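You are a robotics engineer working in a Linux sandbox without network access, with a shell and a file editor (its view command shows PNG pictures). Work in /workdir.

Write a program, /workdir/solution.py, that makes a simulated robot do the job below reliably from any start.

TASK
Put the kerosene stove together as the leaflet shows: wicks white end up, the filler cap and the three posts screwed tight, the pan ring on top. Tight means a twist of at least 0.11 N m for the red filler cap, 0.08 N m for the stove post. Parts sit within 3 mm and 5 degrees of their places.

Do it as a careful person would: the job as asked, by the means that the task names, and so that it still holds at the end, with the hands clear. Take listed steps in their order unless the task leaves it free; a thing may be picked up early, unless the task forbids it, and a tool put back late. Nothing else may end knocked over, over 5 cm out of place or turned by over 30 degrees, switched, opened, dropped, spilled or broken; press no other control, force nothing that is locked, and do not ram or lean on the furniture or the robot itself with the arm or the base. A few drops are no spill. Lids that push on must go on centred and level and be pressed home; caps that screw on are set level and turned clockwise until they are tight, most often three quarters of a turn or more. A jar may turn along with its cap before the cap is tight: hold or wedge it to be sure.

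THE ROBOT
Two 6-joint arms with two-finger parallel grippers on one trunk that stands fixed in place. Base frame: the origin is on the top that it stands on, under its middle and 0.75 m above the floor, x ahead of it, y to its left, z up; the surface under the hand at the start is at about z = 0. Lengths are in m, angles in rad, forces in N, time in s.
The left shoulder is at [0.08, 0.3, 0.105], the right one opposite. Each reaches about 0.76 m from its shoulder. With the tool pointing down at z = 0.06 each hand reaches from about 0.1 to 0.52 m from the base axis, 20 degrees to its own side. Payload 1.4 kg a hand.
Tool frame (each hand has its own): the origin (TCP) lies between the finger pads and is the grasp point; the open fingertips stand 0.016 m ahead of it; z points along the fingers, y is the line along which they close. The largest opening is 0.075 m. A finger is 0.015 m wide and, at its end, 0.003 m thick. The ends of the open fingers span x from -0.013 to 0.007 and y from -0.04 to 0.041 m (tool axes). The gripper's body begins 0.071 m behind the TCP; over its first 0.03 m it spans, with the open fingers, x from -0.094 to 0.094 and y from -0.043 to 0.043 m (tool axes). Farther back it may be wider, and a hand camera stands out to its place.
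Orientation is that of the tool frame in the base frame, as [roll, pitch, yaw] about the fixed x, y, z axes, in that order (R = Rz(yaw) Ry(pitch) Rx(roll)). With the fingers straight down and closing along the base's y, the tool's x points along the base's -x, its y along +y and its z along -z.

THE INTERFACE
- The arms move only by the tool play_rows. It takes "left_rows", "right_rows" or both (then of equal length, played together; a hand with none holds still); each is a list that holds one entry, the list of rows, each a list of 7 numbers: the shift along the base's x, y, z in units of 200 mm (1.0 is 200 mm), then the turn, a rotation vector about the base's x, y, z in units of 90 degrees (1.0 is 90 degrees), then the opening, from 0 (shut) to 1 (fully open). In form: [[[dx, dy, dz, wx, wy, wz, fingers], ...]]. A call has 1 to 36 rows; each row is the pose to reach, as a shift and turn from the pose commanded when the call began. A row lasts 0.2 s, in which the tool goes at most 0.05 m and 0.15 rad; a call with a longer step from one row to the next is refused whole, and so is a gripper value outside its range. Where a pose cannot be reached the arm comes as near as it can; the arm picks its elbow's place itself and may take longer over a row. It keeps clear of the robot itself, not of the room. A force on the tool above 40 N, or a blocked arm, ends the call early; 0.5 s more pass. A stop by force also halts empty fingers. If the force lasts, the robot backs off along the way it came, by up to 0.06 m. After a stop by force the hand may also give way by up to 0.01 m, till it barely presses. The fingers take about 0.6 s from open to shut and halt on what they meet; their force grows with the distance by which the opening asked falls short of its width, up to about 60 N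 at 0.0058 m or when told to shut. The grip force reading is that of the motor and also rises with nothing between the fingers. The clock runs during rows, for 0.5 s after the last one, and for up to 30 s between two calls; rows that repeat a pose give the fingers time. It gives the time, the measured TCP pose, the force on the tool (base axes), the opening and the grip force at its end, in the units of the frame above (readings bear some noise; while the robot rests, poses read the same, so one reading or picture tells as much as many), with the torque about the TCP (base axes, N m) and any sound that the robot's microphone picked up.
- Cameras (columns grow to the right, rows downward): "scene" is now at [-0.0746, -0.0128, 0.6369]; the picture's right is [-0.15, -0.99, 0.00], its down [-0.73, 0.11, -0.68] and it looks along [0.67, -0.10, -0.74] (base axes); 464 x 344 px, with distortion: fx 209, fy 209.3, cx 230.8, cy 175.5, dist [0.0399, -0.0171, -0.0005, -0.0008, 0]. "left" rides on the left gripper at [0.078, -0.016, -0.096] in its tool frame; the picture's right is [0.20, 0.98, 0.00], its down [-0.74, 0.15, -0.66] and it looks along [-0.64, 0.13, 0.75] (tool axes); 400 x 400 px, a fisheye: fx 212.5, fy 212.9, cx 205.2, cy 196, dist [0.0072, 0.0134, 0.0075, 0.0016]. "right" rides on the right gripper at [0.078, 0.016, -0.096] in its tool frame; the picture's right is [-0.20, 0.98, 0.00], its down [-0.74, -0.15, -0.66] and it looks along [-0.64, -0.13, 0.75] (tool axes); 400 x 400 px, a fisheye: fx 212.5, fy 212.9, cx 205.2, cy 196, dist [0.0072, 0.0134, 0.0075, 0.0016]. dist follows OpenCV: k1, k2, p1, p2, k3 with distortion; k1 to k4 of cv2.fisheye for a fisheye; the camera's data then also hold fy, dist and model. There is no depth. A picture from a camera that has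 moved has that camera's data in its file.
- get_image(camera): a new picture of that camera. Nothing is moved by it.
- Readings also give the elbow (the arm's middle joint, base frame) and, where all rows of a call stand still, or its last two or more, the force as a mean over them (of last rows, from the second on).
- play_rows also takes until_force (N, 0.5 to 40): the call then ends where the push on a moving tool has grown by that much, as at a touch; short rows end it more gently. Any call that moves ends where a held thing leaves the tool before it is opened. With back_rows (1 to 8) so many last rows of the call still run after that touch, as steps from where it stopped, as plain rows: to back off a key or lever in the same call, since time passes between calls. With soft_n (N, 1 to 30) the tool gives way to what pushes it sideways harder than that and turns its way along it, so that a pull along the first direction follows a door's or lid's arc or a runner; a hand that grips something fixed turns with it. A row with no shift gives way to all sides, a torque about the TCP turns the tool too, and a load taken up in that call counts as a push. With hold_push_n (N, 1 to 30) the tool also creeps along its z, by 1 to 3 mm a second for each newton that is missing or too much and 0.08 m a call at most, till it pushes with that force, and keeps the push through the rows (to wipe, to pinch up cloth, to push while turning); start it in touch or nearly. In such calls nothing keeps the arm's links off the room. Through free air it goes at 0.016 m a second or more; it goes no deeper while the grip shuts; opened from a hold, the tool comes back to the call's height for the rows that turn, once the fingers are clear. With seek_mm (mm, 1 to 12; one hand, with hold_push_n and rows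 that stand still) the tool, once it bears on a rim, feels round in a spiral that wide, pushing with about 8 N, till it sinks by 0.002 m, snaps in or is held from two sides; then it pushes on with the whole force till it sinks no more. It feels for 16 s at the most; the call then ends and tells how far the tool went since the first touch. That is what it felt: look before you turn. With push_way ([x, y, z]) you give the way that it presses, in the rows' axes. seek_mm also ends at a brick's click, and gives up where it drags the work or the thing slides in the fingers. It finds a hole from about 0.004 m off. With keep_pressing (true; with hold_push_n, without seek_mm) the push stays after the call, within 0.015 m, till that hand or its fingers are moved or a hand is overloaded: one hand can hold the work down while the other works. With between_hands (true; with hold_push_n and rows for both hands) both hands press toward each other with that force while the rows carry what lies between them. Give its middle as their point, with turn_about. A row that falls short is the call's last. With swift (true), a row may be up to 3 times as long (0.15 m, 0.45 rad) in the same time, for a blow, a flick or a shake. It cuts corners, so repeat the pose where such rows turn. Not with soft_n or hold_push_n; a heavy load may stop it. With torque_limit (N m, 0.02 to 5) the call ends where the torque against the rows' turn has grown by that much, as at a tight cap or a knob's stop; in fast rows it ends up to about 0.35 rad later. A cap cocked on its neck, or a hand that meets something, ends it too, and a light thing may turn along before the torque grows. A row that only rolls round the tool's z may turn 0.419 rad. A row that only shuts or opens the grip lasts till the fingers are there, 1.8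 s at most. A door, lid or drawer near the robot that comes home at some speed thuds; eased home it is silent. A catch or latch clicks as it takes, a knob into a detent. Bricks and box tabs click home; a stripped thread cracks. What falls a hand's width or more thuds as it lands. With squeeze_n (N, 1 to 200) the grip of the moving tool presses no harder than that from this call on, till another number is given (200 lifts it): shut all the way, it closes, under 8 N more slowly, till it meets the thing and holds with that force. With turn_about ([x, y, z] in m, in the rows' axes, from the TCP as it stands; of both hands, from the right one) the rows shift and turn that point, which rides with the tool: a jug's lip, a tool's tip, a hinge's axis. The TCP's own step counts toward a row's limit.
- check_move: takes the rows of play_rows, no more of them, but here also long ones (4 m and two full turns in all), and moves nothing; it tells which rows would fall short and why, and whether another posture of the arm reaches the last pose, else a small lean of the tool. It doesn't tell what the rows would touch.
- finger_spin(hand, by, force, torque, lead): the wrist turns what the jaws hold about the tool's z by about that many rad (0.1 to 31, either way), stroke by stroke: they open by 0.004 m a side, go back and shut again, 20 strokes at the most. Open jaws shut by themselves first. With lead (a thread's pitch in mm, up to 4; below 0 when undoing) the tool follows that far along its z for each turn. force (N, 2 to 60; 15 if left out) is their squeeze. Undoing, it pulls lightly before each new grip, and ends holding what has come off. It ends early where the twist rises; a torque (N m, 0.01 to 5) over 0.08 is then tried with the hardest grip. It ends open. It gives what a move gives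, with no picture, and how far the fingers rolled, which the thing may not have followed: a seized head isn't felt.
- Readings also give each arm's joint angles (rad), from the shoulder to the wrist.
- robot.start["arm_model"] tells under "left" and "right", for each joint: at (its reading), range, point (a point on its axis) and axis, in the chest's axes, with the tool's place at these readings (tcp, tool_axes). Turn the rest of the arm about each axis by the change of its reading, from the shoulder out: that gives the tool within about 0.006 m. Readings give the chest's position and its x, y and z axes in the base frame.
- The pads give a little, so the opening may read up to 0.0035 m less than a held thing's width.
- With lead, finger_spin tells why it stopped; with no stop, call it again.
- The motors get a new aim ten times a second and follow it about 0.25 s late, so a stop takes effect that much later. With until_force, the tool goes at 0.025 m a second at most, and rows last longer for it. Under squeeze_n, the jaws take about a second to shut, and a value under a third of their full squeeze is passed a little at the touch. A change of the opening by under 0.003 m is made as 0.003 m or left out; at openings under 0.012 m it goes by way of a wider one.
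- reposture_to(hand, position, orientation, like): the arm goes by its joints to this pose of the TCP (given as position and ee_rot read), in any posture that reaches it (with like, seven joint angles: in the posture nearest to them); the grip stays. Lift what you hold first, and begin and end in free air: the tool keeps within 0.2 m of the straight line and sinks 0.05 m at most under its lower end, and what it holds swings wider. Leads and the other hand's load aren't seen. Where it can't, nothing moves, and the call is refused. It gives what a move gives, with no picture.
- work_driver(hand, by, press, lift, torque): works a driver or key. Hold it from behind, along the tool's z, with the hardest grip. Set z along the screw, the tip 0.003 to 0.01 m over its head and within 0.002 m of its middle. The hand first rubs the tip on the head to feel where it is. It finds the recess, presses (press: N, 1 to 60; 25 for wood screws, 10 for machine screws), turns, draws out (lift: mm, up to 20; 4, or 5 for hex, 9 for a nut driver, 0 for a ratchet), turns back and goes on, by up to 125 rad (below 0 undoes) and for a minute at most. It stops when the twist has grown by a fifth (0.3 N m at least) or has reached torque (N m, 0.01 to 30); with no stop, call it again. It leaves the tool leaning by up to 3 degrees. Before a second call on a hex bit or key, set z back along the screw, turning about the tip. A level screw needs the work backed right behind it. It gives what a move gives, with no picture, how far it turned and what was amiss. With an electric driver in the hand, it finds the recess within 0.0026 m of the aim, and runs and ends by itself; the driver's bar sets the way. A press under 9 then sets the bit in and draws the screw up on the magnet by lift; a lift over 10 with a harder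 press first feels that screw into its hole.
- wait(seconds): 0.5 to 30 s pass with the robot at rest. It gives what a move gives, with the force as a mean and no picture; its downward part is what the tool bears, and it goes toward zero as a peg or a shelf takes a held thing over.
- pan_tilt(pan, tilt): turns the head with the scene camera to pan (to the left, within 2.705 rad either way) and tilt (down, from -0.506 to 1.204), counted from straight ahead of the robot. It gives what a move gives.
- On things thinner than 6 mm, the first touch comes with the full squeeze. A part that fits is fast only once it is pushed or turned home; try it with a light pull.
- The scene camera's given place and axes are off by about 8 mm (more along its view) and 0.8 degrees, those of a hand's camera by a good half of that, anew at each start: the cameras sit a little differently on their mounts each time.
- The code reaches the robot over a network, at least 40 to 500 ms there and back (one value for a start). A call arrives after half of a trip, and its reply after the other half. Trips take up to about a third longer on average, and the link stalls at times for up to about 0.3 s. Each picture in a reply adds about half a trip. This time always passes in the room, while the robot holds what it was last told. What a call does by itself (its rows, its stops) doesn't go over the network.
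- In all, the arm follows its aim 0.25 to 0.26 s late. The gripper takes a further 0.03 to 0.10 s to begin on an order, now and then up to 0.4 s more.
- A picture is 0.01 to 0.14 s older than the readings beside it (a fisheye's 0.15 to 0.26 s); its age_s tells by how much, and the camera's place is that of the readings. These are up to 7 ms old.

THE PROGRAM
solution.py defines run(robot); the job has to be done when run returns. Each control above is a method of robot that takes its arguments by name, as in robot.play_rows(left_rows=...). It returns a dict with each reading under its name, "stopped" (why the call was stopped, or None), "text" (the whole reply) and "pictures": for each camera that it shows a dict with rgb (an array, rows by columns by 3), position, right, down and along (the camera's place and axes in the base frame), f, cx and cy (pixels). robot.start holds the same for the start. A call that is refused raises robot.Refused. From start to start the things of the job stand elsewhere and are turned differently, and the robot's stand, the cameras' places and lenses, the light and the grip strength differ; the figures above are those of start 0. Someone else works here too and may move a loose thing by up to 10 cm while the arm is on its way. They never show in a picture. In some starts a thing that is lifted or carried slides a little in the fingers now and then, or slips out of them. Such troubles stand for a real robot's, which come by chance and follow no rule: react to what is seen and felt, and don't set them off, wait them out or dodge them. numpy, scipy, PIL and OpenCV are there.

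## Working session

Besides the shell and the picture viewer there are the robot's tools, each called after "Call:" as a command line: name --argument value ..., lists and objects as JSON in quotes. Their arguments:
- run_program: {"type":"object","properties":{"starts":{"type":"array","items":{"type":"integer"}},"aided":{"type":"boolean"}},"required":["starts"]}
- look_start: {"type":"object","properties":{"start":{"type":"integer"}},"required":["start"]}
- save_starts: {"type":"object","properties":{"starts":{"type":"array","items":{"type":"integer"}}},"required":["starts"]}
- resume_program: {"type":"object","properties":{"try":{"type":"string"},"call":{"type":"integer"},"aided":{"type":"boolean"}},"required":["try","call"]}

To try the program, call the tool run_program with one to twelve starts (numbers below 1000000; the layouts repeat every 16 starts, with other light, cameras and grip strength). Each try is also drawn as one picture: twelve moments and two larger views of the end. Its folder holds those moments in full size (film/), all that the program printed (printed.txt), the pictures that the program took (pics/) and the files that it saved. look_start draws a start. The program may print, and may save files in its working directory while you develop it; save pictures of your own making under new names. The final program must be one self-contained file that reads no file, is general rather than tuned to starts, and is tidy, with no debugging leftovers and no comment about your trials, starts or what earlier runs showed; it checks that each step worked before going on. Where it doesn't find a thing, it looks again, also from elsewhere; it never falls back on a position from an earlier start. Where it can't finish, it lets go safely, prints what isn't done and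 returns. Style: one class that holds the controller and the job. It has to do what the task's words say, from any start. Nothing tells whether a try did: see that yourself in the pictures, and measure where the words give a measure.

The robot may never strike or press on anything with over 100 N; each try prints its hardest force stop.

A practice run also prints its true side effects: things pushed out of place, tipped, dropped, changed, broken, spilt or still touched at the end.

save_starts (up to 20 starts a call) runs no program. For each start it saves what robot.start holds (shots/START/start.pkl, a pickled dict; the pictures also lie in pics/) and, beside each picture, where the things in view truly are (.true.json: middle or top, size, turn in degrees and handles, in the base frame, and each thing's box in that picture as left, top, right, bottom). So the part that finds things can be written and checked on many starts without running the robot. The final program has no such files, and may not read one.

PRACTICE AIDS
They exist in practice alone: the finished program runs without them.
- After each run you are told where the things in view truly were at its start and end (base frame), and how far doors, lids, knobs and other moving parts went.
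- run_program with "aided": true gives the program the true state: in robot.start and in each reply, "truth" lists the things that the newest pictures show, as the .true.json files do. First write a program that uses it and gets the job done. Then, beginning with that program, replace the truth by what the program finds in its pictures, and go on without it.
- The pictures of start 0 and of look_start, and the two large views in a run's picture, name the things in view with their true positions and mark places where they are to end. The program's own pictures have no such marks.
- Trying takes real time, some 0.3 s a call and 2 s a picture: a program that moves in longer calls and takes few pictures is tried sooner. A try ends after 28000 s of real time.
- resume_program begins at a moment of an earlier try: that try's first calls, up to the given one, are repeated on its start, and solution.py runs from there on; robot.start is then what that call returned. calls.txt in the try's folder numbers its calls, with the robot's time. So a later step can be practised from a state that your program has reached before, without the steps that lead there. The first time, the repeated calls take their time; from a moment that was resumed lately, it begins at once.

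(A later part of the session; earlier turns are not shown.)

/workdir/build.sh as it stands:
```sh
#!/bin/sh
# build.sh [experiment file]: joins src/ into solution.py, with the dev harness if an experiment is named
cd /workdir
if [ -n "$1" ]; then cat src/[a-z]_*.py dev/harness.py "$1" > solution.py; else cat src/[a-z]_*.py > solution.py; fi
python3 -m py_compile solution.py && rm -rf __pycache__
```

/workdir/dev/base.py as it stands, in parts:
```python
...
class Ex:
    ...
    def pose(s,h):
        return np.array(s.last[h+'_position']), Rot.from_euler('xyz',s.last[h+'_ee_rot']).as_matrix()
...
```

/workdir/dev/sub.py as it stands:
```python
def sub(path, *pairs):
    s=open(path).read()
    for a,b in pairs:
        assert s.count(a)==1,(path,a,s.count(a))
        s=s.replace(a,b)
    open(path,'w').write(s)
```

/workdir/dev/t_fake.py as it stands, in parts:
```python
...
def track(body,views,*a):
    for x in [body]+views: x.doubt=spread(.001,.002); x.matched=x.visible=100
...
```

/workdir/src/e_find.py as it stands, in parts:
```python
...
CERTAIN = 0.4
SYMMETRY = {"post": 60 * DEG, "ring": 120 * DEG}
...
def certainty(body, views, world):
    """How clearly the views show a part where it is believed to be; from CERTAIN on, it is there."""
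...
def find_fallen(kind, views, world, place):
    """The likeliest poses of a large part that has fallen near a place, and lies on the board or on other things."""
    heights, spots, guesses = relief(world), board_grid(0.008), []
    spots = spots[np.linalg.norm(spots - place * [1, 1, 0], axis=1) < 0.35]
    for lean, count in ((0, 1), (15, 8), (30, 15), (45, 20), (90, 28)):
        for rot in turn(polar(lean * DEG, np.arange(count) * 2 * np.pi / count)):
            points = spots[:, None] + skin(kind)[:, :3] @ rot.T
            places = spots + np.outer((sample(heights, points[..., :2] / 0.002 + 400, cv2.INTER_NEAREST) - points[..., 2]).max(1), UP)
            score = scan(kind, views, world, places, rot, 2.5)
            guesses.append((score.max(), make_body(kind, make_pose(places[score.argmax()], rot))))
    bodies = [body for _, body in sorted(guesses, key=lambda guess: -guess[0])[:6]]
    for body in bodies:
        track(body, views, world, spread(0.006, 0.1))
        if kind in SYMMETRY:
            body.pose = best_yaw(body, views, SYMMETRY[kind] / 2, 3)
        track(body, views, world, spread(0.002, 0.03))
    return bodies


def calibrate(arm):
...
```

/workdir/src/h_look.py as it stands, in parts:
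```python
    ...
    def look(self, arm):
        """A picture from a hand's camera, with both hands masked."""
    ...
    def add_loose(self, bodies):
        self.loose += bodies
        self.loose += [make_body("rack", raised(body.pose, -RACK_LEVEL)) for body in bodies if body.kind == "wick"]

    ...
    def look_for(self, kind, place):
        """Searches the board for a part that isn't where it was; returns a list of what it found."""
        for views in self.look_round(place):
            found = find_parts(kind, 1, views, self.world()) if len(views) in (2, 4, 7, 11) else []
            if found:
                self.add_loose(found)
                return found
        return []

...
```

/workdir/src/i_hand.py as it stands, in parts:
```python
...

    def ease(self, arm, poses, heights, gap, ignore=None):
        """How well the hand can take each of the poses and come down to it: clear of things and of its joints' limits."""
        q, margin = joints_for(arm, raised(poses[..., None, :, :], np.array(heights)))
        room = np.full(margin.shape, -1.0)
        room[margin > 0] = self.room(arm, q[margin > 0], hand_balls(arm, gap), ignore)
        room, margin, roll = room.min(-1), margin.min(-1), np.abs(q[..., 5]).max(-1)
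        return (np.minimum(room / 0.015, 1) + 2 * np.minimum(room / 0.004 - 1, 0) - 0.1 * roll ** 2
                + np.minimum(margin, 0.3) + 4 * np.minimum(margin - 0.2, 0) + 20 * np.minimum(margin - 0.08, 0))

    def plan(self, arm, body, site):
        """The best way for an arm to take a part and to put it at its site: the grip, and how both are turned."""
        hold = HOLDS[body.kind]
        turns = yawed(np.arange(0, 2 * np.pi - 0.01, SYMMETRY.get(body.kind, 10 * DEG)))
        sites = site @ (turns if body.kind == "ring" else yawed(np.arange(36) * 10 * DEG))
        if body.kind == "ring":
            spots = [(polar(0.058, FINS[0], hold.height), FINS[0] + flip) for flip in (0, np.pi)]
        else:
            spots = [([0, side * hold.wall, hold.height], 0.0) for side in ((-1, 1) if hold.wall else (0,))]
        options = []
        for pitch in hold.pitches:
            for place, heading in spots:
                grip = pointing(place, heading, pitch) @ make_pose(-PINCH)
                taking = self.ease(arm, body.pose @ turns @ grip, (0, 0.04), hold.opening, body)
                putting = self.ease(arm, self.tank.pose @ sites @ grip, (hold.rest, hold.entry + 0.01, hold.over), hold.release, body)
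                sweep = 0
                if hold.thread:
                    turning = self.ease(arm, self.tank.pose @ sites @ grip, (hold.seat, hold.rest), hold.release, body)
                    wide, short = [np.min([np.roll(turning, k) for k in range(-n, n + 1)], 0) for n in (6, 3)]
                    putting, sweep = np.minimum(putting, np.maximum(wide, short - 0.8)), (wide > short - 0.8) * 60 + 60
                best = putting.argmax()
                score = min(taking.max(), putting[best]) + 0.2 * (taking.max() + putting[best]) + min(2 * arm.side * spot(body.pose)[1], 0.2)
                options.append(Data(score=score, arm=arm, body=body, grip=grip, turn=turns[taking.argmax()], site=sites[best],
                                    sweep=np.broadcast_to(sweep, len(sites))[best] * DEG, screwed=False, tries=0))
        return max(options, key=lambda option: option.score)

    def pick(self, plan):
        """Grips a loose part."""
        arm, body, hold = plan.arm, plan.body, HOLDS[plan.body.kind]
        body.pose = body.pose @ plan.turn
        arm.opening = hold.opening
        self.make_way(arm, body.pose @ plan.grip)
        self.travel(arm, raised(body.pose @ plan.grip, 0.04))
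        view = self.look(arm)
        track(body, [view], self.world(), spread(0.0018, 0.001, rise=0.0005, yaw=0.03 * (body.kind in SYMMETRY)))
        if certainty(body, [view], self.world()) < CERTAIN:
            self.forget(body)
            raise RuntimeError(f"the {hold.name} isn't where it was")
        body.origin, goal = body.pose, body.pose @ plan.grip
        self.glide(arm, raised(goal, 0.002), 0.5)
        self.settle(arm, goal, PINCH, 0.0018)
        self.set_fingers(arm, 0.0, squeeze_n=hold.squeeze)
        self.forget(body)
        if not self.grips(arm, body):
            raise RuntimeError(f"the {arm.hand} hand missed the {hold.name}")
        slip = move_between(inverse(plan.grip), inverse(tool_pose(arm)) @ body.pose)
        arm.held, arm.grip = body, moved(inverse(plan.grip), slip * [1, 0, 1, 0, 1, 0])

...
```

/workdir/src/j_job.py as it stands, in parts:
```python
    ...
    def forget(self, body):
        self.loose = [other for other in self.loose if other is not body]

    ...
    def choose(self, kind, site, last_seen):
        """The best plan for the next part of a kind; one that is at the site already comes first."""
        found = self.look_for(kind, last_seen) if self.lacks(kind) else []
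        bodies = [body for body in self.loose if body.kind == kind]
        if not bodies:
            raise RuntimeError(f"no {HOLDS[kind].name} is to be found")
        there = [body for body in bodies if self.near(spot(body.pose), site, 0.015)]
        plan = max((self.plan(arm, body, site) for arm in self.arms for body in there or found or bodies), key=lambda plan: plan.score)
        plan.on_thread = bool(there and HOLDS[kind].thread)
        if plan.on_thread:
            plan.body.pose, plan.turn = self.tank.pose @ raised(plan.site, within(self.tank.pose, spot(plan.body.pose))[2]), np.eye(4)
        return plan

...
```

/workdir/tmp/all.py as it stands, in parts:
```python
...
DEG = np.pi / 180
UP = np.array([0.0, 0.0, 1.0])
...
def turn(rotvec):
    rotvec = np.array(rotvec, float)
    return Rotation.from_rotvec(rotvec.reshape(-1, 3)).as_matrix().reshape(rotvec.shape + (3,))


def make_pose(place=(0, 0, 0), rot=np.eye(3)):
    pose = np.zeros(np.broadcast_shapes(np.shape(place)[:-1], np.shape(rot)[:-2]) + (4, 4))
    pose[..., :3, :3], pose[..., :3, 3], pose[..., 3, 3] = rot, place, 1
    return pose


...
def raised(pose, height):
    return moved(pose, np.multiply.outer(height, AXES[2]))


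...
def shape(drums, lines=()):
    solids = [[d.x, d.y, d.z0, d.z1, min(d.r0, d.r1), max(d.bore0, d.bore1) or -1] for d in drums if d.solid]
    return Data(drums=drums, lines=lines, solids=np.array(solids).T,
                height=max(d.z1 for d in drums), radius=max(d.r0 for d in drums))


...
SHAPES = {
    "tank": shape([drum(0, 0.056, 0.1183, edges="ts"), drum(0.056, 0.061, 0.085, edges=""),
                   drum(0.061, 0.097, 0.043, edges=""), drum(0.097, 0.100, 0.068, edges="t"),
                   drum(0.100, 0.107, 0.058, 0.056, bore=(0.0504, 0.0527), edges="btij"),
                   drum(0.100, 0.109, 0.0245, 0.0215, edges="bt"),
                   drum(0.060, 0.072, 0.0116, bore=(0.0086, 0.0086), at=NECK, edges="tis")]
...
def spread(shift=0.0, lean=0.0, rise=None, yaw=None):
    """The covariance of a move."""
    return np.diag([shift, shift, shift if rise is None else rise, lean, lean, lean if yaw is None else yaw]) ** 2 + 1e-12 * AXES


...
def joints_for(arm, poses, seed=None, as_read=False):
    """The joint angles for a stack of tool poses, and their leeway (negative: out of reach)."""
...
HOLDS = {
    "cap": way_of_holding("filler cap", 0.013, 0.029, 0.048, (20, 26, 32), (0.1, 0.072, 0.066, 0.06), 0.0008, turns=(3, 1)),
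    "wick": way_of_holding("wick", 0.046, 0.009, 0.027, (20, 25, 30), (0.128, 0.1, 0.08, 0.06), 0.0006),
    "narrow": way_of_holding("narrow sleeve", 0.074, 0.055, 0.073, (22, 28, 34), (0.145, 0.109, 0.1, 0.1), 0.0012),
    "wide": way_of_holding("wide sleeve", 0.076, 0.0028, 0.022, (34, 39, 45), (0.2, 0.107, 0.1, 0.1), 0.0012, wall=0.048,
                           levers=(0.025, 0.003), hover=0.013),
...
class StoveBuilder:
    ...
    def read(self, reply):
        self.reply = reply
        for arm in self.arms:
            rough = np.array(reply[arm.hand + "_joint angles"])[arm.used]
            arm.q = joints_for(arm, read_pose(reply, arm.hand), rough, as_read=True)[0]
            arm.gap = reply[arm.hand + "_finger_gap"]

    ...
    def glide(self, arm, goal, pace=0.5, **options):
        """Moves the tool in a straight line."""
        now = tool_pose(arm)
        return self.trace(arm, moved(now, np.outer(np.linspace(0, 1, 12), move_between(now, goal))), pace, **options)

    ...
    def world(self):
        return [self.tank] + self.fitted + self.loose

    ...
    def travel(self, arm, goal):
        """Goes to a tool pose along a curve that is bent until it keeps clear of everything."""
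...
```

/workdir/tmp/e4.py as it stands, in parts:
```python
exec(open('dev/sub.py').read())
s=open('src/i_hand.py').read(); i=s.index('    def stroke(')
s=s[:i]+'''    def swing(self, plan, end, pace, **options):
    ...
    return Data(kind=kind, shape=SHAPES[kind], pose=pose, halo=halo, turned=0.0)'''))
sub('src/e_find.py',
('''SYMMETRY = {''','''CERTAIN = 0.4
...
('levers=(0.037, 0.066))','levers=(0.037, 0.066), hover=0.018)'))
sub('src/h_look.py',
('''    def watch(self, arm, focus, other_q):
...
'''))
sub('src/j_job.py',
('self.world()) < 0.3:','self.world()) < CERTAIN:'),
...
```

```bash
cd /workdir && cat src/c_fit.py src/d_arm.py
```

```text
# Matching outlines to pictures

def outline(body, view, spacing):
    """Points and directions along the edges that a body could show to a camera."""
    eye = within(body.pose, spot(view.pose))
    points, ways = [np.zeros((0, 3))], [np.zeros((0, 3))]

    def steps(length, middle, least):
        n = int(np.clip(length * view.focal[0] / np.linalg.norm(eye - middle) / spacing, least, 90))
        return (np.arange(n) + 0.5) / n

    def line(a, b):
        share = steps(np.linalg.norm(b - a), (a + b) / 2, 1)
        points.append(a + np.outer(share, b - a))
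        ways.append(np.tile(unit(b - a), (len(share), 1)))

    for d in body.shape.drums:
        reach = np.hypot(eye[0] - d.x, eye[1] - d.y)
        for key, z, r in (("b", d.z0, d.r0), ("t", d.z1, d.r1), ("j", d.z0, d.bore0), ("i", d.z1, d.bore1)):
            if key in d.edges and (key != "i" or eye[2] - z > 0.15 * reach):
                angle = 2 * np.pi * steps(2 * np.pi * r, [d.x, d.y, z], 8)
                points.append(polar(r, angle, z) + [d.x, d.y, 0])
                ways.append(polar(1, angle + np.pi / 2))
        if "s" in d.edges and reach > 1.1 * d.r0:
            for side in (-1, 1):
                angle = np.arctan2(eye[1] - d.y, eye[0] - d.x) + side * np.arccos(d.r0 / reach)
                line(polar(d.r0, angle, d.z0) + [d.x, d.y, 0], polar(d.r1, angle, d.z1) + [d.x, d.y, 0])
    for a, b in body.shape.lines:
        line(a, b)
    return placed(body.pose, np.vstack(points)), np.vstack(ways) @ body.pose[:3, :3].T


def hidden(points, eye, bodies):
    """Which points lie behind one of the bodies, seen from the eye."""
    out = np.zeros(len(points), bool)
    for body in bodies:
        x, y, z0, z1, outer, bore = body.shape.solids[:, :, None]
        start, slack = within(body.pose, points), 0.0004 - body.halo
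        way = within(body.pose, eye) - start
        rise = np.where(np.abs(way[:, 2]) < 1e-6, 1e-6, way[:, 2])
        a, b = (z0 + slack - start[:, 2]) / rise, (z1 - slack - start[:, 2]) / rise
        first, last = np.maximum(np.minimum(a, b), 0), np.minimum(np.maximum(a, b), 1)
        px, py = start[:, 0] - x, start[:, 1] - y
        nearest = np.clip(-(px * way[:, 0] + py * way[:, 1]) / (way[:, 0] ** 2 + way[:, 1] ** 2 + 1e-12), first, last)
        radius = [np.hypot(px + t * way[:, 0], py + t * way[:, 1]) for t in (nearest, first, last)]
        out |= ((first < last) & (radius[0] < outer - slack) & (np.maximum(*radius[1:]) > bore + slack)).any(0)
    return out


def shown(body, view, world, spacing=4.0):
    """The part of a body's outline that no body hides."""
    points, ways = outline(body, view, spacing)
    keep = ~hidden(points, spot(view.pose), [body] + [other for other in world if other is not body])
    return points[keep], ways[keep]


def across(view, points, ways):
    pixels = project(view, points)
    along = unit(project(view, points + 1e-4 * ways) - pixels)
    return pixels, np.stack([-along[..., 1], along[..., 0]], -1)


def agreement(view, points, ways, changes, blur):
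    """How well an outline lies on the picture's edges after each of the given changes of pose."""
    field = cv2.GaussianBlur(view.grain, (0, 0), blur) * view.free[..., None]
    total = np.zeros(len(changes))
    for i in range(0, len(changes) if len(points) else 0, 1000):
        part = changes[i:i + 1000]
        pixels, n = across(view, placed(part, points), ways @ part[:, :3, :3].transpose(0, 2, 1))
        seen = sample(field, pixels)
        total[i:i + 1000] = (seen[..., 0] * (n[..., 0] ** 2 - n[..., 1] ** 2) + 2 * seen[..., 1] * n[..., 0] * n[..., 1]).sum(1)
    return total


def wick_probes(body, view, world):
    """Unhidden points on and around a wick, and which of them lie on its brass tube."""
    toward = unit(within(body.pose, spot(view.pose)) * [1, 1, 0])
    z, aside = [values.ravel() for values in np.meshgrid(np.arange(-0.002, 0.059, 0.004), [-0.007, -0.0025, 0.0025, 0.007])]
    inside = np.abs(aside) < body.shape.radius
    points = placed(body.pose, np.outer(z, UP) + np.outer(aside, np.cross(UP, toward)) + np.outer(0.004 * inside, toward))
    keep = ~hidden(points, spot(view.pose), [other for other in world if other is not body])
    return points[keep], (inside & (z > 0) & (z < 0.052))[keep]


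def support(body, poses, views, world, blur=1.0, spacing=4.0):
    """How well the views agree with a body in each of the trial poses: by its outline, and a wick by its colour too."""
    changes = poses @ inverse(body.pose)
    total = sum(agreement(view, *shown(body, view, world, spacing), changes, blur) for view in views)
    for view in views if body.kind == "wick" else ():
        points, brass = wick_probes(body, view, world)
        total += sample((view.brass - 0.5) * view.free, project(view, placed(changes, points))) @ np.where(brass, 2.0, -1.0)
    return total


def best_pose(body, poses, views, world, blur=1.0, spacing=4.0):
    return poses[support(body, poses, views, world, blur, spacing).argmax()]


def shared_edges(view, earlier):
    """For each pixel, how much of its edge an earlier picture of the same camera has too."""
    return np.clip((view.grain * earlier.grain).sum(2) / ((view.grain ** 2).sum(2) + 0.02), 0, 1)[..., None]


def best_camera(view, poses, costs, bodies, world, blur, spacing):
    """That of the camera's trial poses from which the bodies agree best with its picture, counting their costs."""
    points, ways = map(np.vstack, zip(*[shown(body, view, world, spacing) for body in bodies]))
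    return poses[(agreement(view, points, ways, view.pose @ inverse(poses), blur) - costs).argmax()]


def nearest_edges(view, pixels, normals, reach):
    """How far along its normal each outline point is from an edge in the picture, and that edge's strength."""
    steps = np.arange(-reach - 1, reach + 1.01, 0.25)
    side = np.c_[normals[:, 1], -normals[:, 0]]
    spots = pixels[:, None] + normals[:, None] * steps[:, None]
    profile = sum(sample(view.smooth, spots + k * side[:, None], cv2.INTER_CUBIC) for k in (-1.2, 0, 1.2)) / 3
    slope = np.linalg.norm(profile[:, 4:] - profile[:, :-4], axis=2)
    steps = steps[3:-3]
    peak = (slope[:, 1:-1] >= slope[:, :-2]) & (slope[:, 1:-1] > slope[:, 2:])
    best = (np.sqrt(slope[:, 1:-1]) * peak * np.exp(-(steps / reach) ** 2)).argmax(1)
    row = np.arange(len(pixels))
    a, b, c = slope[row, best], slope[row, best + 1], slope[row, best + 2]
    offset = steps[best] + 0.125 * np.clip((a - c) / np.minimum(a - 2 * b + c, -1e-6), -1, 1)
    return offset, b * peak[row, best]


def spread(shift=0.0, lean=0.0, rise=None, yaw=None):
    """The covariance of a move."""
    return np.diag([shift, shift, shift if rise is None else rise, lean, lean, lean if yaw is None else yaw]) ** 2 + 1e-12 * AXES


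def fit(views, bodies, spreads, world, reaches, believed=None):
    """Moves cameras and bodies together, each within its spread, until the outlines lie on the pictures' edges.

    Each body may also look a little thicker or thinner than it is. Each thing is left with the covariance of its
    pose (doubt) and the counts of its visible and matched outline points.
    """
    things = views + bodies
    stiffness = block_diag(*[block_diag(np.linalg.inv(covariance), 0.0003 ** -2) for covariance in spreads])
    total = np.zeros((len(things), 7))
    if believed is not None:
        total[-1, :6] = move_between(believed, bodies[-1].pose)
    for reach in reaches:
        slopes, gaps, weights = [np.zeros((0, len(things), 7))], [[]], [[]]
        for v, view in enumerate(views):
            for b, body in enumerate(bodies, len(views)):
                points, ways = shown(body, view, world)
                keep = in_sight(view, points)
                points = points[keep]
                outward = unit(within(body.pose, points) * [1, 1, 0]) @ body.pose[:3, :3].T * (body.kind != "tank")
                points = points + total[b, 6] * outward
                pixels, normals = across(view, points, ways[keep])
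                gap, strength = nearest_edges(view, pixels, normals, reach)
                pull = np.stack([((project(view, points + 1e-5 * e) - pixels) * normals).sum(1) for e in np.eye(3)], 1) / 1e-5
                slope = np.zeros((len(points), len(things), 7))
                slope[:, v, :6] = -np.c_[pull, np.cross(points - spot(view.pose), pull)]
                slope[:, b] = np.c_[pull, np.cross(points - spot(body.pose), pull), (pull * outward).sum(1)]
                slopes.append(slope)
                gaps.append(gap)
                weights.append(np.clip((strength - 3) / 10, 0, 1))
        slopes, gaps, weights = np.vstack(slopes).reshape(-1, total.size), np.concatenate(gaps), np.concatenate(weights)
        step = np.zeros(total.size)
        for k in range(6):
            trust = weights / (1 + ((gaps - slopes @ step) / (reach * (0.6 if k < 2 else 0.3))) ** 2) / 0.8 ** 2
            normal = (slopes.T * trust) @ slopes + stiffness
            step = np.linalg.solve(normal, (slopes.T * trust) @ gaps - stiffness @ total.ravel())
        total += step.reshape(-1, 7)
        for thing, move in zip(things, step.reshape(-1, 7)):
            thing.pose = moved(thing.pose, move[:6])
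    good = (np.abs(gaps - slopes @ step) < 0.8) & (weights > 0.2)
    doubt = np.linalg.inv(normal)
    for i, thing in enumerate(things):
        own = slice(7 * i, 7 * i + 6)
        mine = slopes[:, own].any(1)
        thing.doubt, thing.visible, thing.matched = doubt[own, own], mine.sum(), good[mine].sum()


def track(body, views, world, covariance):
    """Finds a body near its believed pose: tries many poses, closer and closer, then fits the best of them."""
    believed, root, best = body.pose, np.linalg.cholesky(covariance), np.zeros(6)
    spacing = np.clip(60 * np.sqrt(body.shape.radius * body.shape.height) + 2, 3, 7)
    scatter = np.random.default_rng(0).normal(size=(4, 4000, 6)) * np.linspace(0, 1, 4000)[:, None] ** 0.3
    for steps, scale, blur in zip(scatter, (2.5, 1.2, 0.5, 0.2), (1.8, 1.3, 1.0, 0.8)):
        trials = best + scale * steps
        poses = moved(believed, trials @ root.T)
        choice = (support(body, poses, views, world, blur, spacing) - 6 * np.log1p((trials ** 2).sum(1) / 3)).argmax()
        best, body.pose = trials[choice], poses[choice]
    fit(views, [body], [spread()] * len(views) + [covariance * max(1, best @ best / 6)], world, (2.5, 2, 1.5, 1.5), believed)


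# The arms. Joint angles are always as read; true_chain() tells where they really put the arm.

FULL_GAP = 0.075
FRICTION = np.array([0.007, 0.020, 0.016, 0.015, 0.016, 0.017])
STICTION = np.array([0.010, 0.016, 0.016, 0.013, 0.008, 0.007])
KICK_SCATTER = np.array([0.004, 0.002, 0.002, 0.0015, 0.001, 0.001])
# An arm's errors: the joints' offsets, their sag for each metre of lever, the camera's seat and the base's seat.
USUAL_ERRORS = np.array([[0] * 6, [0, 0.03, 0, 0.15, 0.1, 0], [0] * 6, [0] * 6])
ERROR_SPREAD = np.array([[0.04, 0.06, 0.08, 0.08, 0.05, 0.05], [0, 0.05, 0.05, 0.1, 0.1, 0],
                         [0.004] * 3 + [0.009] * 3, [0.02, 0.02, 0.01, 0.008, 0.008, 0]])
# A finger's cross-sections in the tool frame: z, x of the front and back edges, y of the inner and outer faces.
FINGER = np.array([[0.016, 0.004, -0.007, 0, 0.003], [0.008, 0.004, -0.014, 0, 0.004], [0, 0.004, -0.022, 0, 0.0055],
                   [-0.011, 0.004, -0.033, 0, 0.008], [-0.022, 0.004, -0.045, 0.001, 0.012],
                   [-0.035, 0.004, -0.06, 0.002, 0.018], [-0.048, 0.004, -0.07, 0.003, 0.025],
                   [-0.06, 0.004, -0.075, 0.004, 0.028]])
# The rest of the left hand as balls (x, y, z, radius); the right one is its mirror image.
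PALM = np.array([[x, y, -0.076, 0.018] for x in (-0.01, -0.04, -0.068) for y in (-0.03, 0, 0.03)]
                + [[-0.045, 0, z, 0.033] for z in (-0.105, -0.135, -0.17)]
                + [[x, -0.01, -0.122, 0.013] for x in (0, 0.025, 0.05)] + [[0.083, -0.016, -0.11, 0.021]])
WRIST = np.array([[-0.045, 0, -0.17]])
TRUNK = np.array([[0.005, 0, 0.06], [-0.09, 0, 0.3]])


def read_pose(reply, hand):
    return make_pose(reply[hand + "_position"], Rotation.from_euler("xyz", reply[hand + "_ee_rot"]).as_matrix())


def make_arm(start, hand):
    model = {key: np.array(value, float) for key, value in start["arm_model"][hand].items()}
    chest = make_pose(start["chest position"], np.array(start["chest axes"]).T)
    used = np.linalg.norm(model["axis"], axis=1) > 0.5
    arm = Data(hand=hand, side=1 if hand == "left" else -1, used=used, rest=model["at"][used], limits=model["range"][used].T,
               pivots=placed(chest, model["point"][used]), axes=unit(model["axis"][used]) @ chest[:3, :3].T,
               tool=chest @ make_pose(model["tcp"], Rotation.from_matrix(model["tool_axes"].T).as_matrix()),
               mount=inverse(read_pose(start, hand)) @ camera_pose(start["pictures"][hand]),
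               errors=USUAL_ERRORS, sightings=[], bias=np.eye(4), caution=0.0, adrift=False, droop=np.zeros(6),
               stiction=np.array([STICTION] * 2), gap=start[hand + "_finger_gap"], held=None, grip=None)
    screws = np.zeros((6, 4, 4))
    screws[:, :3, :3] = np.cross(np.eye(3), arm.axes[:, None])
    screws[:, :3, 3] = np.cross(arm.pivots, arm.axes)
    arm.screws = screws
    arm.q = arm.aim = joints_for(arm, read_pose(start, hand), arm.rest, as_read=True)[0]
    arm.opening = arm.ordered = min(arm.gap, FULL_GAP)
    return arm


def chain(arm, q):
    """The tool's pose, the joints' pivots and the joints' axes for any stack of joint angles."""
    angle = (q - arm.rest)[..., None, None]
    steps = np.eye(4) + np.sin(angle) * arm.screws + (1 - np.cos(angle)) * (arm.screws @ arm.screws)
    for j in range(1, 6):
        steps[..., j, :, :] = steps[..., j - 1, :, :] @ steps[..., j, :, :]
    rots = steps[..., :3, :3]
    return steps[..., 5, :, :] @ arm.tool, (rots @ arm.pivots[..., None])[..., 0] + spot(steps), (rots @ arm.axes[..., None])[..., 0]


def true_chain(arm, q):
    pose, pivots, axes = chain(arm, q)
    weight = 0.4 * spot(pose) + 0.6 * pivots[..., 5, :]
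    pose, pivots, axes = chain(arm, q + arm.errors[0] - arm.errors[1] * np.cross(axes, weight[..., None, :] - pivots)[..., 2])
    base = arm.bias @ moved(make_pose(arm.pivots[0]), arm.errors[3]) @ make_pose(-arm.pivots[0])
    return base @ pose, placed(base, pivots), axes @ base[:3, :3].T


def tool_pose(arm, q=None):
    return true_chain(arm, arm.q if q is None else q)[0]


def eye_pose(arm, q=None):
    return tool_pose(arm, q) @ moved(arm.mount, arm.errors[2])


def jacobian(point, pivots, axes):
    return np.swapaxes(np.concatenate([np.cross(axes, point[..., None, :] - pivots), axes], -1), -1, -2)


def leeway(arm, q):
    """How far joint angles stay from their limits, from a stretched elbow and from the wrist's flip over the base."""
    pose, pivots, _ = chain(arm, q)
    ahead = ((placed(pose, WRIST)[..., 0, :] - arm.pivots[0]) * polar(1, q[..., 0] * arm.axes[0, 2])).sum(-1)
    upper, fore, both = [np.linalg.norm(pivots[..., a, :] - pivots[..., b, :], axis=-1) for a, b in ((1, 2), (2, 3), (1, 3))]
    return np.min([np.minimum(q - arm.limits[0], arm.limits[1] - q).min(-1), 4 * (ahead - 0.07), 12 * (upper + fore - both)], 0)


def joints_for(arm, poses, seed=None, as_read=False):
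    """The joint angles for a stack of tool poses, and their leeway (negative: out of reach)."""
    q = np.broadcast_to(arm.rest if seed is None else seed, poses.shape[:-2] + (6,)).copy()
    if seed is None:
        wrist = placed(poses, WRIST)[..., 0, :] - arm.pivots[0]
        q[..., 0] = np.arctan2(wrist[..., 1], wrist[..., 0]) * arm.axes[0, 2]
    for _ in range(25):
        now, pivots, axes = (chain if as_read else true_chain)(arm, q)
        miss, slope = move_between(now, poses), jacobian(spot(now), pivots, axes)
        if np.abs(miss).max() < 1e-5:
            break
        back = np.swapaxes(slope, -1, -2)
        step = (back @ np.linalg.solve(slope @ back + 1e-4 * AXES, miss[..., None]))[..., 0]
        q += step / np.maximum(1, np.abs(step).max(-1, keepdims=True) / 0.4)
    return q, np.where(np.abs(miss).max(-1) < 5e-4, leeway(arm, q), -1.0)


def effort(arm, path):
    """The size of each step along a path of joint angles; 2 is the most that one row may take."""
    steps = move_between(chain(arm, path[:-1])[0], chain(arm, path[1:])[0])
    return np.maximum(np.linalg.norm(steps[:, :3], axis=1) / 0.025, np.linalg.norm(steps[:, 3:], axis=1) / 0.075)


def finger_points(gap, side):
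    """Balls (x, y, z, radius) that stand for one finger, in the tool frame."""
    return np.array([[x, side * (gap / 2 + (inner + outer) / 2), z, (outer - inner) / 2]
                     for z, front, back, inner, outer in FINGER for half in [min(outer - inner, front - back) / 2]
                     for x in np.linspace(front - half, back + half, int(2 + (front - back) / 0.018))])


def hand_balls(arm, gap):
    return np.vstack([finger_points(gap, -1), finger_points(gap, 1), PALM * [1, arm.side, 1, 1]])


def arm_balls(arm, q, local, thickness=0.05):
    """The middles and radii of the given balls that ride on the tool, and of balls along the forearm and wrist."""
    pose, pivots, _ = true_chain(arm, q)
    forearm = [pivots[..., 2, :] + share * (pivots[..., 3, :] - pivots[..., 2, :]) for share in (0, 0.33, 0.67, 1)]
    links = np.stack(forearm + [pivots[..., 4, :]], -2)
    return np.concatenate([placed(pose, local[:, :3]), links], -2), np.r_[local[:, 3], [thickness] * 5]


def self_room(arm, q):
    """How far the hand and its camera are from where the robot stops them for fear of its upper arm or its trunk."""
    pose, pivots, _ = chain(arm, q)
    points, gaps = placed(pose, np.array([[0.083, -0.016 * arm.side, -0.11], [-0.045, 0, -0.064]])), []
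    for foot, top, radii in ((pivots[..., 1:2, :], pivots[..., 2:3, :], [0.065, 0.128]), (*TRUNK, [0.05, 0.09])):
        share = np.clip(((points - foot) * (top - foot)).sum(-1) / ((top - foot) ** 2).sum(-1), 0, 1)
        gaps.append(np.linalg.norm(points - foot - share[..., None] * (top - foot), axis=-1) - radii)
    return np.minimum(*gaps).min(-1)


def hand_pieces(arm):
    """The corners of convex pieces that enclose the hand, in the base frame."""
    pose, margin = tool_pose(arm), 0.002
    for side in (-1, 1):
        corners = np.array([[[x, side * (arm.gap / 2 + y), z + margin] for x in (front + margin, back - margin)
                             for y in (inner - margin, outer + margin)] for z, front, back, inner, outer in FINGER])
        for a, b in zip(corners, corners[1:]):
            yield placed(pose, np.vstack([a, b]))
    ball = unit(grid(*[(axis, 1, 1) for axis in AXES[:3]])[:, :3])
    for middle, radius in zip(*arm_balls(arm, arm.q, PALM[:-4] * [1, arm.side, 1, 1])):
        yield middle + 1.25 * radius * ball
```

```bash
cd /workdir && cat dev/harness.py dev/full.py dev/drop.py; cat dev/g34.py; cat tmp/todo.txt; ls runs | tail -30
```

```text
# ---- dev harness (not part of the solution) ----
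import pickle, time, os, glob, traceback
np.set_printoptions(precision=4, suppress=True, linewidth=170, legacy='1.25')
LOG = []
def say(*a):
    with open('log.txt', 'a') as f: __import__('builtins').print('[%d]' % Spy.count, *a, file=f)
class Spy:
    count = 0
    def __init__(s, robot): s.robot = robot; s.start = robot.start; s.Refused = robot.Refused; s.last = robot.start; s.truth = robot.start.get('truth')
    def __getattr__(s, name):
        def call(**kw):
            o = getattr(s.robot, name)(**kw); Spy.count += 1
            d = dict(o)
            if d.get('pictures'): d['pictures'] = {c: {**p, 'rgb': cv2.imencode('.png', np.asarray(p['rgb'], np.uint8))[1]} for c, p in d['pictures'].items()}
            with open('log.pkl', 'ab') as f: pickle.dump((Spy.count, name, kw, d), f)
            LOG.append(name)
            if 'left_position' in o: s.last = o
            if o.get('truth'): s.truth = o['truth']
            odd = {k: o[k] for k in o if k not in s.start and k not in ('taken', 'truth') and 'joints allow' not in k and 'mean force' not in k or k == 'stopped' and o[k]}
            if odd: say('  !!', name, odd)
            return o
        return call
def checkpoint(b, name):
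    pickle.dump((Spy.count, {k: v for k, v in b.__dict__.items() if k not in ('robot', 'reply')}), open(f'cp_{name}.pkl', 'wb')); say('checkpoint', name)
def restore(robot, path):
    b = StoveBuilder.__new__(StoveBuilder); Spy.count, d = pickle.load(open(path, 'rb')); b.__dict__.update(d); b.robot = robot; b.reply = robot.start
    for body in b.world() + [a.held for a in b.arms if a.held]: body.shape = SHAPES[body.kind]
    return b
def watch(name, after=None):
    f = getattr(StoveBuilder, name)
    def g(self, *a, **k):
        n, t = Spy.count, time.process_time(); r = f(self, *a, **k)
        say(name, 'calls', Spy.count - n, 'cpu %.1f' % (time.process_time() - t), after(self, r, *a, **k) if after else ''); return r
    setattr(StoveBuilder, name, g)
def mm(m): return (np.r_[m[:3] * 1000, m[3:] / DEG]).round(1)
def run(robot):
    spy = Spy(robot); t = time.time(); pickle.dump(robot.start, open('log.pkl', 'wb'))
    try: experiment(spy)
    except Exception: say(traceback.format_exc()); print(traceback.format_exc()[-600:])
    finally:
        print('calls', Spy.count, 'pics', LOG.count('get_image'), 'real', round(time.time() - t), 'cpu', round(time.process_time()), 'MB', __import__('resource').getrusage(0).ru_maxrss // 1000)
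NAMES = {'wick tube':'wick','wide pierced sleeve':'wide','narrow pierced sleeve':'narrow','black pan ring':'ring','heat shield':'shield','flame spreader':'spreader','red filler cap':'cap','stove post':'post'}
def START(): return int(os.getcwd().split('start')[-1].split('_')[0].split('/')[0])
def known_layout(b):
    B = lambda k, x, y, z=0.: make_body(k, b.tank.pose @ make_pose([x - .32, y, z]))
    b.loose = []; b.add_loose([B('cap', .365, .185), B('narrow', .255, -.245), B('wide', .27, -.355), B('shield', .385, .32), B('spreader', .23, -.165), B('ring', .44, -.275)] + [B('post', .487, y) for y in (.08, 0, -.08)] + [B('wick', .26, .17 + .042 * i, .027) for i in range(6)])
def part(b, kind): return [x for x in b.loose if x.kind == kind][0]
def tell(b, name):
    T = [t for t in b.robot.truth or [] if NAMES.get(t['name'], 'tank') == name and t['name'] in list(NAMES) + ['stove tank']]
    say('   truth', name, [{k: v for k, v in t.items() if k not in ('name', 'size', 'box')} for t in T if np.hypot(t['centre'][0] - .32, t['centre'][1]) < .16])
VIEWS = []
def keep_views(b, tag, views, bodies):
    import copy
    VIEWS.append((Spy.count, tag, [Data(**{k: (v.astype(np.uint8) if k == 'rgb' else v) for k, v in w.__dict__.items() if k not in ('smooth', 'grain', 'arm')}) for w in views], [Data(kind=x.kind, pose=x.pose) for x in bodies], [Data(kind=x.kind, pose=x.pose) for x in b.world()]))
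    with open('views.pkl', 'ab') as f: pickle.dump(VIEWS.pop(), f)
    return ''
def az(T): return round(yaw_of(T @ yawed(np.pi)) / DEG)
def rel(b, pose): return mm(move_between(np.eye(4), inverse(b.tank.pose) @ pose))
def truth_near(b, body):
    T = b.robot.truth or []; tank = [t for t in T if t['name'] == 'stove tank']
    T = [t for t in T if NAMES.get(t['name']) == body.kind]
    if not T or not tank: return ''
    c = np.array(tank[0]['centre'][:2]); t = min(T, key=lambda t: np.linalg.norm(t['centre'][:2] - c - within(b.tank.pose, spot(body.pose))[:2]))
    return 'TRUE', ((t['centre'][:2] - c) * 1000).round(), round(t['foot_top_z'][0] * 1000 - 9), 'tilt', t['tilt'], 'yaw', t['yaw'], 'tank', c, tank[0]['yaw']
def standard_watches():
    G = globals(); R = []
    def wrap(name, after):
        f = G[name]
        def g(*a, **k):
            r = f(*a, **k); after(r, *a, **k); return r
        G[name] = g
    wrap('register', lambda r, view, *a: R.append('%s%d/%d' % ('' if r else 'UNSURE', view.matched, view.visible)))
    def regs(): out = 'reg ' + ' '.join(R[-4:]); R.clear(); return out
    C = []
    wrap('certainty', lambda r, body, views, world: C.append((r, views, body.pose)))
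    G['print'] = lambda *a, **k: (say('PRINT', *a), __import__('builtins').print(*a, **k))
    watch('travel', lambda b, r, arm, goal: (arm.hand, mm(move_between(goal, tool_pose(arm)))[:3], 't', b.robot.last['time_s']))
    watch('glide', lambda b, r, arm, goal, *a, **k: (arm.hand, r, mm(move_between(goal, tool_pose(arm)))))
    watch('lift', lambda b, r, arm, h: (arm.hand, round(h, 3), 'z', spot(tool_pose(arm))[2].round(3)))
    watch('settle', lambda b, r, arm, goal, point, *a: mm(move_between(goal @ make_pose(point), tool_pose(arm) @ make_pose(point))))
    watch('set_fingers', lambda b, r, arm, *a, **k: (arm.hand, 'gap', arm.gap, b.robot.last[arm.hand + '_grasp_force']))
    watch('stroke', lambda b, r, P, *a, **k: (not b.reply['stopped'], round(r / DEG), 'F' if 'torque_limit' in k else '' if 'swift' in k else 'X', round(P.body.turned / DEG), 'gap', P.arm.gap, mm(move_between(b.tank.pose @ raised(P.site, HOLDS[P.body.kind].seat), tool_pose(P.arm) @ P.arm.grip))[:5], 't', b.robot.last['time_s']))
    watch('survey', lambda b, r, v: [(x.kind, rel(b, x.pose)[:2]) for x in b.loose if x.kind != 'rack'])
    watch('look_for', lambda b, r, kind, p: [(x.kind, rel(b, x.pose)) for x in b.loose if x.kind == kind])
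    watch('find_stove', lambda b, r: (mm(move_between(np.eye(4), b.tank.pose)), regs()))
    f = StoveBuilder.pick
    def pick(b, P):
        x = P.body; say('=== PICK', x.kind, P.arm.hand, 'score %.2f' % P.score, 'pitch %.0f' % (np.arccos(-P.grip[2, 2]) / DEG), 'az', az(x.pose @ P.turn @ P.grip), az(P.site @ P.grip), 'sweep', round(P.sweep / DEG), rel(b, x.pose)[:3], 't', b.robot.last['time_s']); C.clear()
        try: f(b, P)
        finally:
            if C: say('picked', 'cert %.2f' % C[-1][0], rel(b, x.pose), 'gap', P.arm.gap, truth_near(b, x)[:5], keep_views(b, 'pick', C[-1][1], [x]))
    StoveBuilder.pick = pick
    watch('find_held', lambda b, r, arm, *a: (regs(), [(v.matched, v.visible) for v in r], 'at', rel(b, arm.held.pose), 'pinch', mm(np.r_[within(arm.grip, PINCH), 0, 0, 0])[:3], truth_near(b, arm.held)[:5], keep_views(b, 'held', r, [arm.held])))
    watch('put', lambda b, r, P: ('t', b.robot.last['time_s']))
    g = StoveBuilder.check_seat
    def seat(b, P):
        C.clear(); S = b.tank.pose @ raised(P.site, HOLDS[P.body.kind].seat)
        try: return g(b, P)
        finally:
            if C: say('SEAT', P.body.kind, regs(), 'cert %.2f' % C[-1][0], mm(move_between(S, C[-1][2])), truth_near(b, P.body), 'mine', mm(move_between(np.eye(4), b.tank.pose))[[0, 1, 5]], 't', b.robot.last['time_s'], keep_views(b, 'seat', C[-1][1], [P.body]))
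    StoveBuilder.check_seat = seat
    m = StoveBuilder.mount
    def mount(b, kind, site): checkpoint(b, 'step%d' % len(b.fitted)); m(b, kind, site)
    StoveBuilder.mount = mount
def experiment(robot):
    standard_watches(); StoveBuilder(robot).build()
def experiment(robot):
    standard_watches()
    todo = open('/workdir/tmp/todo.txt').read().split('\n'); open('/workdir/tmp/todo.txt', 'w').write('\n'.join(todo[1:]))
    run, step, share, mode = todo[0].split(); share = float(share); say('TODO', todo[0])
    b = restore(robot, f'/workdir/runs/{run}/cp_step{step}.pkl'); kind = STEPS[int(step)][0]
    follow = StoveBuilder.follow; done = []
    def weak(self, arm, path, pace, **k):
        if arm.held and pace == 1.5 and not done:
            done.append(1); real = self.robot
            def rows(**kw):
                R = kw[arm.hand + '_rows'][0]; n = int(share * len(R)); del R[n + 5:]
                for r in R[n:]: r[6] = 0.12
                say('rows', n, len(R)); o = real.play_rows(**kw); self.robot = real; self.read(o); arm.aim = arm.q; arm.opening = arm.ordered = 0.009; arm.held = None
                self.regain(arm); raise RuntimeError('let fall')
            self.robot = Data(play_rows=rows, Refused=real.Refused)
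        return follow(self, arm, path, pace, **k)
    StoveBuilder.follow = weak
    if mode == 'look':
        plan = b.choose(kind, np.eye(4), spot(b.tank.pose)); b.pick(plan); b.lift_clear(plan.arm)
        try: b.put(plan)
        except RuntimeError as e: say(e)
        place = spot(tool_pose(plan.arm)); say('dropped at', place); b.back_off(plan); checkpoint(b, 'dropped'); robot.get_image(camera='scene')
        for views in b.look_round(place):
            if len(views) == 7: break
        print([t for t in robot.truth if NAMES.get(t['name']) == kind])
    else:
        for kind, place in STEPS[int(step):int(step) + int(mode)]: b.mount(kind, make_pose(place * [1, 1, 0]))
__name__='x'; exec(open('/workdir/dev/g33.py').read())
ims=[]
for name,b,V,T in cases():
    if not any(name.startswith(a) for a in sys.argv[2].split(',')): continue
    kind='shield' if len(b.fitted)==13 else 'ring'; b.loose=[x for x in b.loose if x.kind!=kind]; V=V[:int(sys.argv[1])]
    t=[t for t in T if NAMES.get(t['name'])==kind][-1]; tk=[t for t in T if t['name']=='stove tank'][-1]; c=np.array(t['centre'])+np.r_[spot(b.tank.pose)[:2]-tk['centre'][:2],0]; print(name,kind,len(V),c,t['tilt'])
    t0=time.time(); U=find_parts(kind,1,V,b.world()); t1=time.time(); F=find_fallen(kind,V,b.world(),np.r_[.35,.05*np.sign(c[1]),0]); print('  time %.0f %.0f'%(t1-t0,time.time()-t1))
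    for tag,x in [('up',x) for x in U]+[('fall',x) for x in F]: print('  ',tag,'cert %.2f'%certainty(x,V,b.world()),((placed(x.pose,x.shape.height/2*UP)-c)*1000).round(),'tilt %.0f'%(np.arccos(x.pose[2,2])/DEG))
    x=max(U+F,key=lambda x:certainty(x,V,b.world())); V=sorted(V,key=lambda v:np.linalg.norm(spot(v.pose)-c)); ims+=[draw(v,[x],b.world()+[x],box=around(v,c,75),s=2,gamma=.8) for v in V[:3]]
show(ims,3)
016_start52 13 0.7 look
013_start31
015_start32
015_start33
015_start34
015_start35
015_start36
015_start37
015_start38
015_start39
015_start41
015_start43
015_start44
015_start47
016_start48
016_start50
016_start52
016_start53
016_start55
016_start56
016_start57
016_start58
016_start59
016_start60
016_start62
016_start63
017_start52
018_start52
019_start52
020_start52
021_start52
```

```bash
cd /workdir && cp -r src old/src_021 && cat > tmp/edit.py <<'EOF'
exec(open('dev/sub.py').read())
sub('src/e_find.py',
 ('''    """The likeliest poses of a large part that has fallen near a place, and lies on the board or on other things."""''',
  '''    """Like find_parts, for one large part that has fallen near a place and may lie or lean on other things."""'''),
 ('''        track(body, views, world, spread(0.002, 0.03))
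    return bodies
''', '''        track(body, views, world, spread(0.002, 0.03))
    best = max(bodies, key=lambda body: certainty(body, views, world))
    return [best] if certainty(best, views, world) > 1.3 * CERTAIN else []
'''))
sub('src/h_look.py',
 ('''            if found:
                self.add_loose(found)''', '''            if not found and len(views) in (7, 11) and SHAPES[kind].radius > 0.04:
                found = find_fallen(kind, views, self.world(), place)
            if found:
                self.add_loose(found)'''))
sub('src/i_hand.py',
 ('''    def ease(self, arm, poses, heights, gap, ignore=None):
        """How well the hand can take each of the poses and come down to it: clear of things and of its joints' limits."""
        q, margin = joints_for(arm, raised(poses[..., None, :, :], np.array(heights)))
''', '''    def ease(self, arm, poses, grip, heights, gap, ignore):
        """How well the hand can come along a part's axis to a grip, for each of the part's poses."""
        q, margin = joints_for(arm, poses[:, None] @ raised(grip, np.array(heights)))
'''),
 ('''        sites = site @ (turns if''', '''        if hold.wall and body.pose[2, 2] < 0.5:
            turns = np.vstack([turns, turns @ make_pose(body.shape.height * UP, turn([np.pi, 0, 0]))])
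        sites = site @ (turns if'''),
 ('body.pose @ turns @ grip, (0, 0.04)', 'body.pose @ turns, grip, (0, 0.04)'),
 ('self.tank.pose @ sites @ grip, (hold.rest,', 'self.tank.pose @ sites, grip, (hold.rest,'),
 ('self.tank.pose @ sites @ grip, (hold.seat,', 'self.tank.pose @ sites, grip, (hold.seat,'),
 ('''        self.travel(arm, raised(body.pose @ plan.grip, 0.04))
        view = self.look(arm)
        track(body, [view], self.world(), spread(0.0018, 0.001, rise=0.0005, yaw=0.03 * (body.kind in SYMMETRY)))
''', '''        self.travel(arm, body.pose @ raised(plan.grip, 0.04))
        view = self.look(arm)
        upright = spread(0.0018, 0.001, rise=0.0005, yaw=0.03 * (body.kind in SYMMETRY))
        track(body, [view], self.world(), upright if body.pose[2, 2] > np.cos(4 * DEG) else spread(0.003, 0.02))
'''),
 ('self.glide(arm, raised(goal, 0.002), 0.5)', 'self.glide(arm, body.pose @ raised(plan.grip, 0.002), 0.5)'))
sub('src/j_job.py',
 ('''        plan.on_thread = bool(there''', '''        if plan.score < -5:
            self.forget(plan.body)
            raise RuntimeError(f"no hand can get at the {HOLDS[kind].name}")
        plan.on_thread = bool(there'''))
sub('dev/drop.py',
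 ("if arm.held and pace == 1.5 and not done:", "if arm.held and pace == 1.5 and not done and arm.held.kind == what:"),
 ("run, step, share, mode = todo[0].split()", "run, step, what, share, mode = todo[0].split()"))
EOF
python3 tmp/edit.py && grep -h "=== PICK" runs/016_start*/log.txt | awk '{print $4, $7}' | sort -k2 -n | head -8; ./build.sh dev/full.py && time python3 dev/t_fake.py 3 2>&1 | tail -5 | cut -c1-200
```

```text
cap -2.54
cap -2.53
cap -2.40
cap -2.24
cap -2.20
cap -2.15
cap -2.14
cap -1.85
The stove is assembled.
calls 494 pics 151 real 29 cpu 30 MB 252
rows 4666
{'fore-fore': (216, 162), 'fore-wr': (174, 163), 'fore-hand': (169, 142), 'fing-fore': (180, 485), 'wr-wr': (172, 121), 'hand-wr': (133, 182), 'fing-wr': (143, 486), 'hand-hand': (94, 286), 'fing-hand
real	0m31.001s
user	0m31.059s
sys	0m0.650s
```

```bash
cd /workdir && cat > tmp/edit.py <<'EOF'
exec(open('dev/sub.py').read())
sub('src/i_hand.py',
 ('''sweep=np.broadcast_to(sweep, len(sites))[best] * DEG, screwed=False, tries=0))''',
  '''sweep=np.broadcast_to(sweep, len(sites))[best] * DEG, blocked=taking.max() < -5,
                                    screwed=False, tries=0))'''))
sub('src/j_job.py', ('if plan.score < -5:', 'if plan.blocked:'))
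EOF
python3 tmp/edit.py && ./build.sh dev/drop.py && printf '016_start52 13 shield 0.5 2\n' > tmp/todo.txt
```

```text
(no output)
```

Call:
resume_program --try "016_start52" --call 479 --aided true

```text
start 52: the program ran to its end; ended at 1491 s after 96 calls; force stops 0; side effects: none; picture: runs/022_start52/film.png
truly, at the start (base frame, m): stove tank middle [0.32, -0.05, 0.064], turned -90.0 degrees; wick tube middle [0.26, 0.12, 0.066], turned -90.0 degrees; wick tube middle [0.26, 0.162, 0.066], turned -90.0 degrees; wick tube middle [0.26, 0.33, 0.066], turned -90.0 degrees; wick tube middle [0.26, 0.204, 0.066], turned -90.0 degrees; wick tube middle [0.26, 0.246, 0.066], turned -90.0 degrees; wide pierced sleeve middle [0.27, -0.405, 0.052], turned 0.0 degrees; wick tube middle [0.26, 0.288, 0.066], turned -90.0 degrees; narrow pierced sleeve middle [0.255, -0.295, 0.052], turned 0.0 degrees; black pan ring middle [0.44, -0.325, 0.02], turned -90.0 degrees; heat shield middle [0.38, 0.269, 0.056], turned 4.0 degrees; flame spreader middle [0.23, -0.215, 0.022], turned 0.0 degrees; red filler cap middle [0.365, 0.135, 0.017], turned 0.0 degrees; stove post middle [0.487, 0.03, 0.085], turned -90.0 degrees; stove post middle [0.487, -0.05, 0.085], turned -90.0 degrees; stove post middle [0.487, -0.13, 0.085], turned -90.0 degrees
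truly, at the end (base frame, m): stove tank middle [0.317, -0.046, 0.064], turned -93.0 degrees; wick tube middle [0.333, -0.078, 0.099], turned -134.0 degrees; wick tube middle [0.3, -0.014, 0.099], turned -136.0 degrees; wide pierced sleeve middle [0.317, -0.046, 0.152], turned 59.0 degrees; narrow pierced sleeve middle [0.316, -0.046, 0.152], turned 64.0 degrees; black pan ring middle [0.318, -0.046, 0.222], turned 27.0 degrees; heat shield middle [0.317, -0.047, 0.156], turned 3.0 degrees; flame spreader middle [0.315, -0.045, 0.2], turned 56.0 degrees; red filler cap middle [0.22, -0.042, 0.077], turned -34.0 degrees; stove post middle [0.276, 0.034, 0.149], turned -83.0 degrees; stove post middle [0.269, -0.122, 0.149], turned -112.0 degrees; stove post middle [0.407, -0.05, 0.149], turned -112.0 degrees; kerosene stove board middle [0.465, -0.05, 0.029], turned -90.0 degrees; kerosene stove leaflet middle [0.646, -0.056, 0.142], turned -90.0 degrees
let fall
the heat shield isn't at its site
calls 575 pics 35 real 571 cpu 89 MB 283
```

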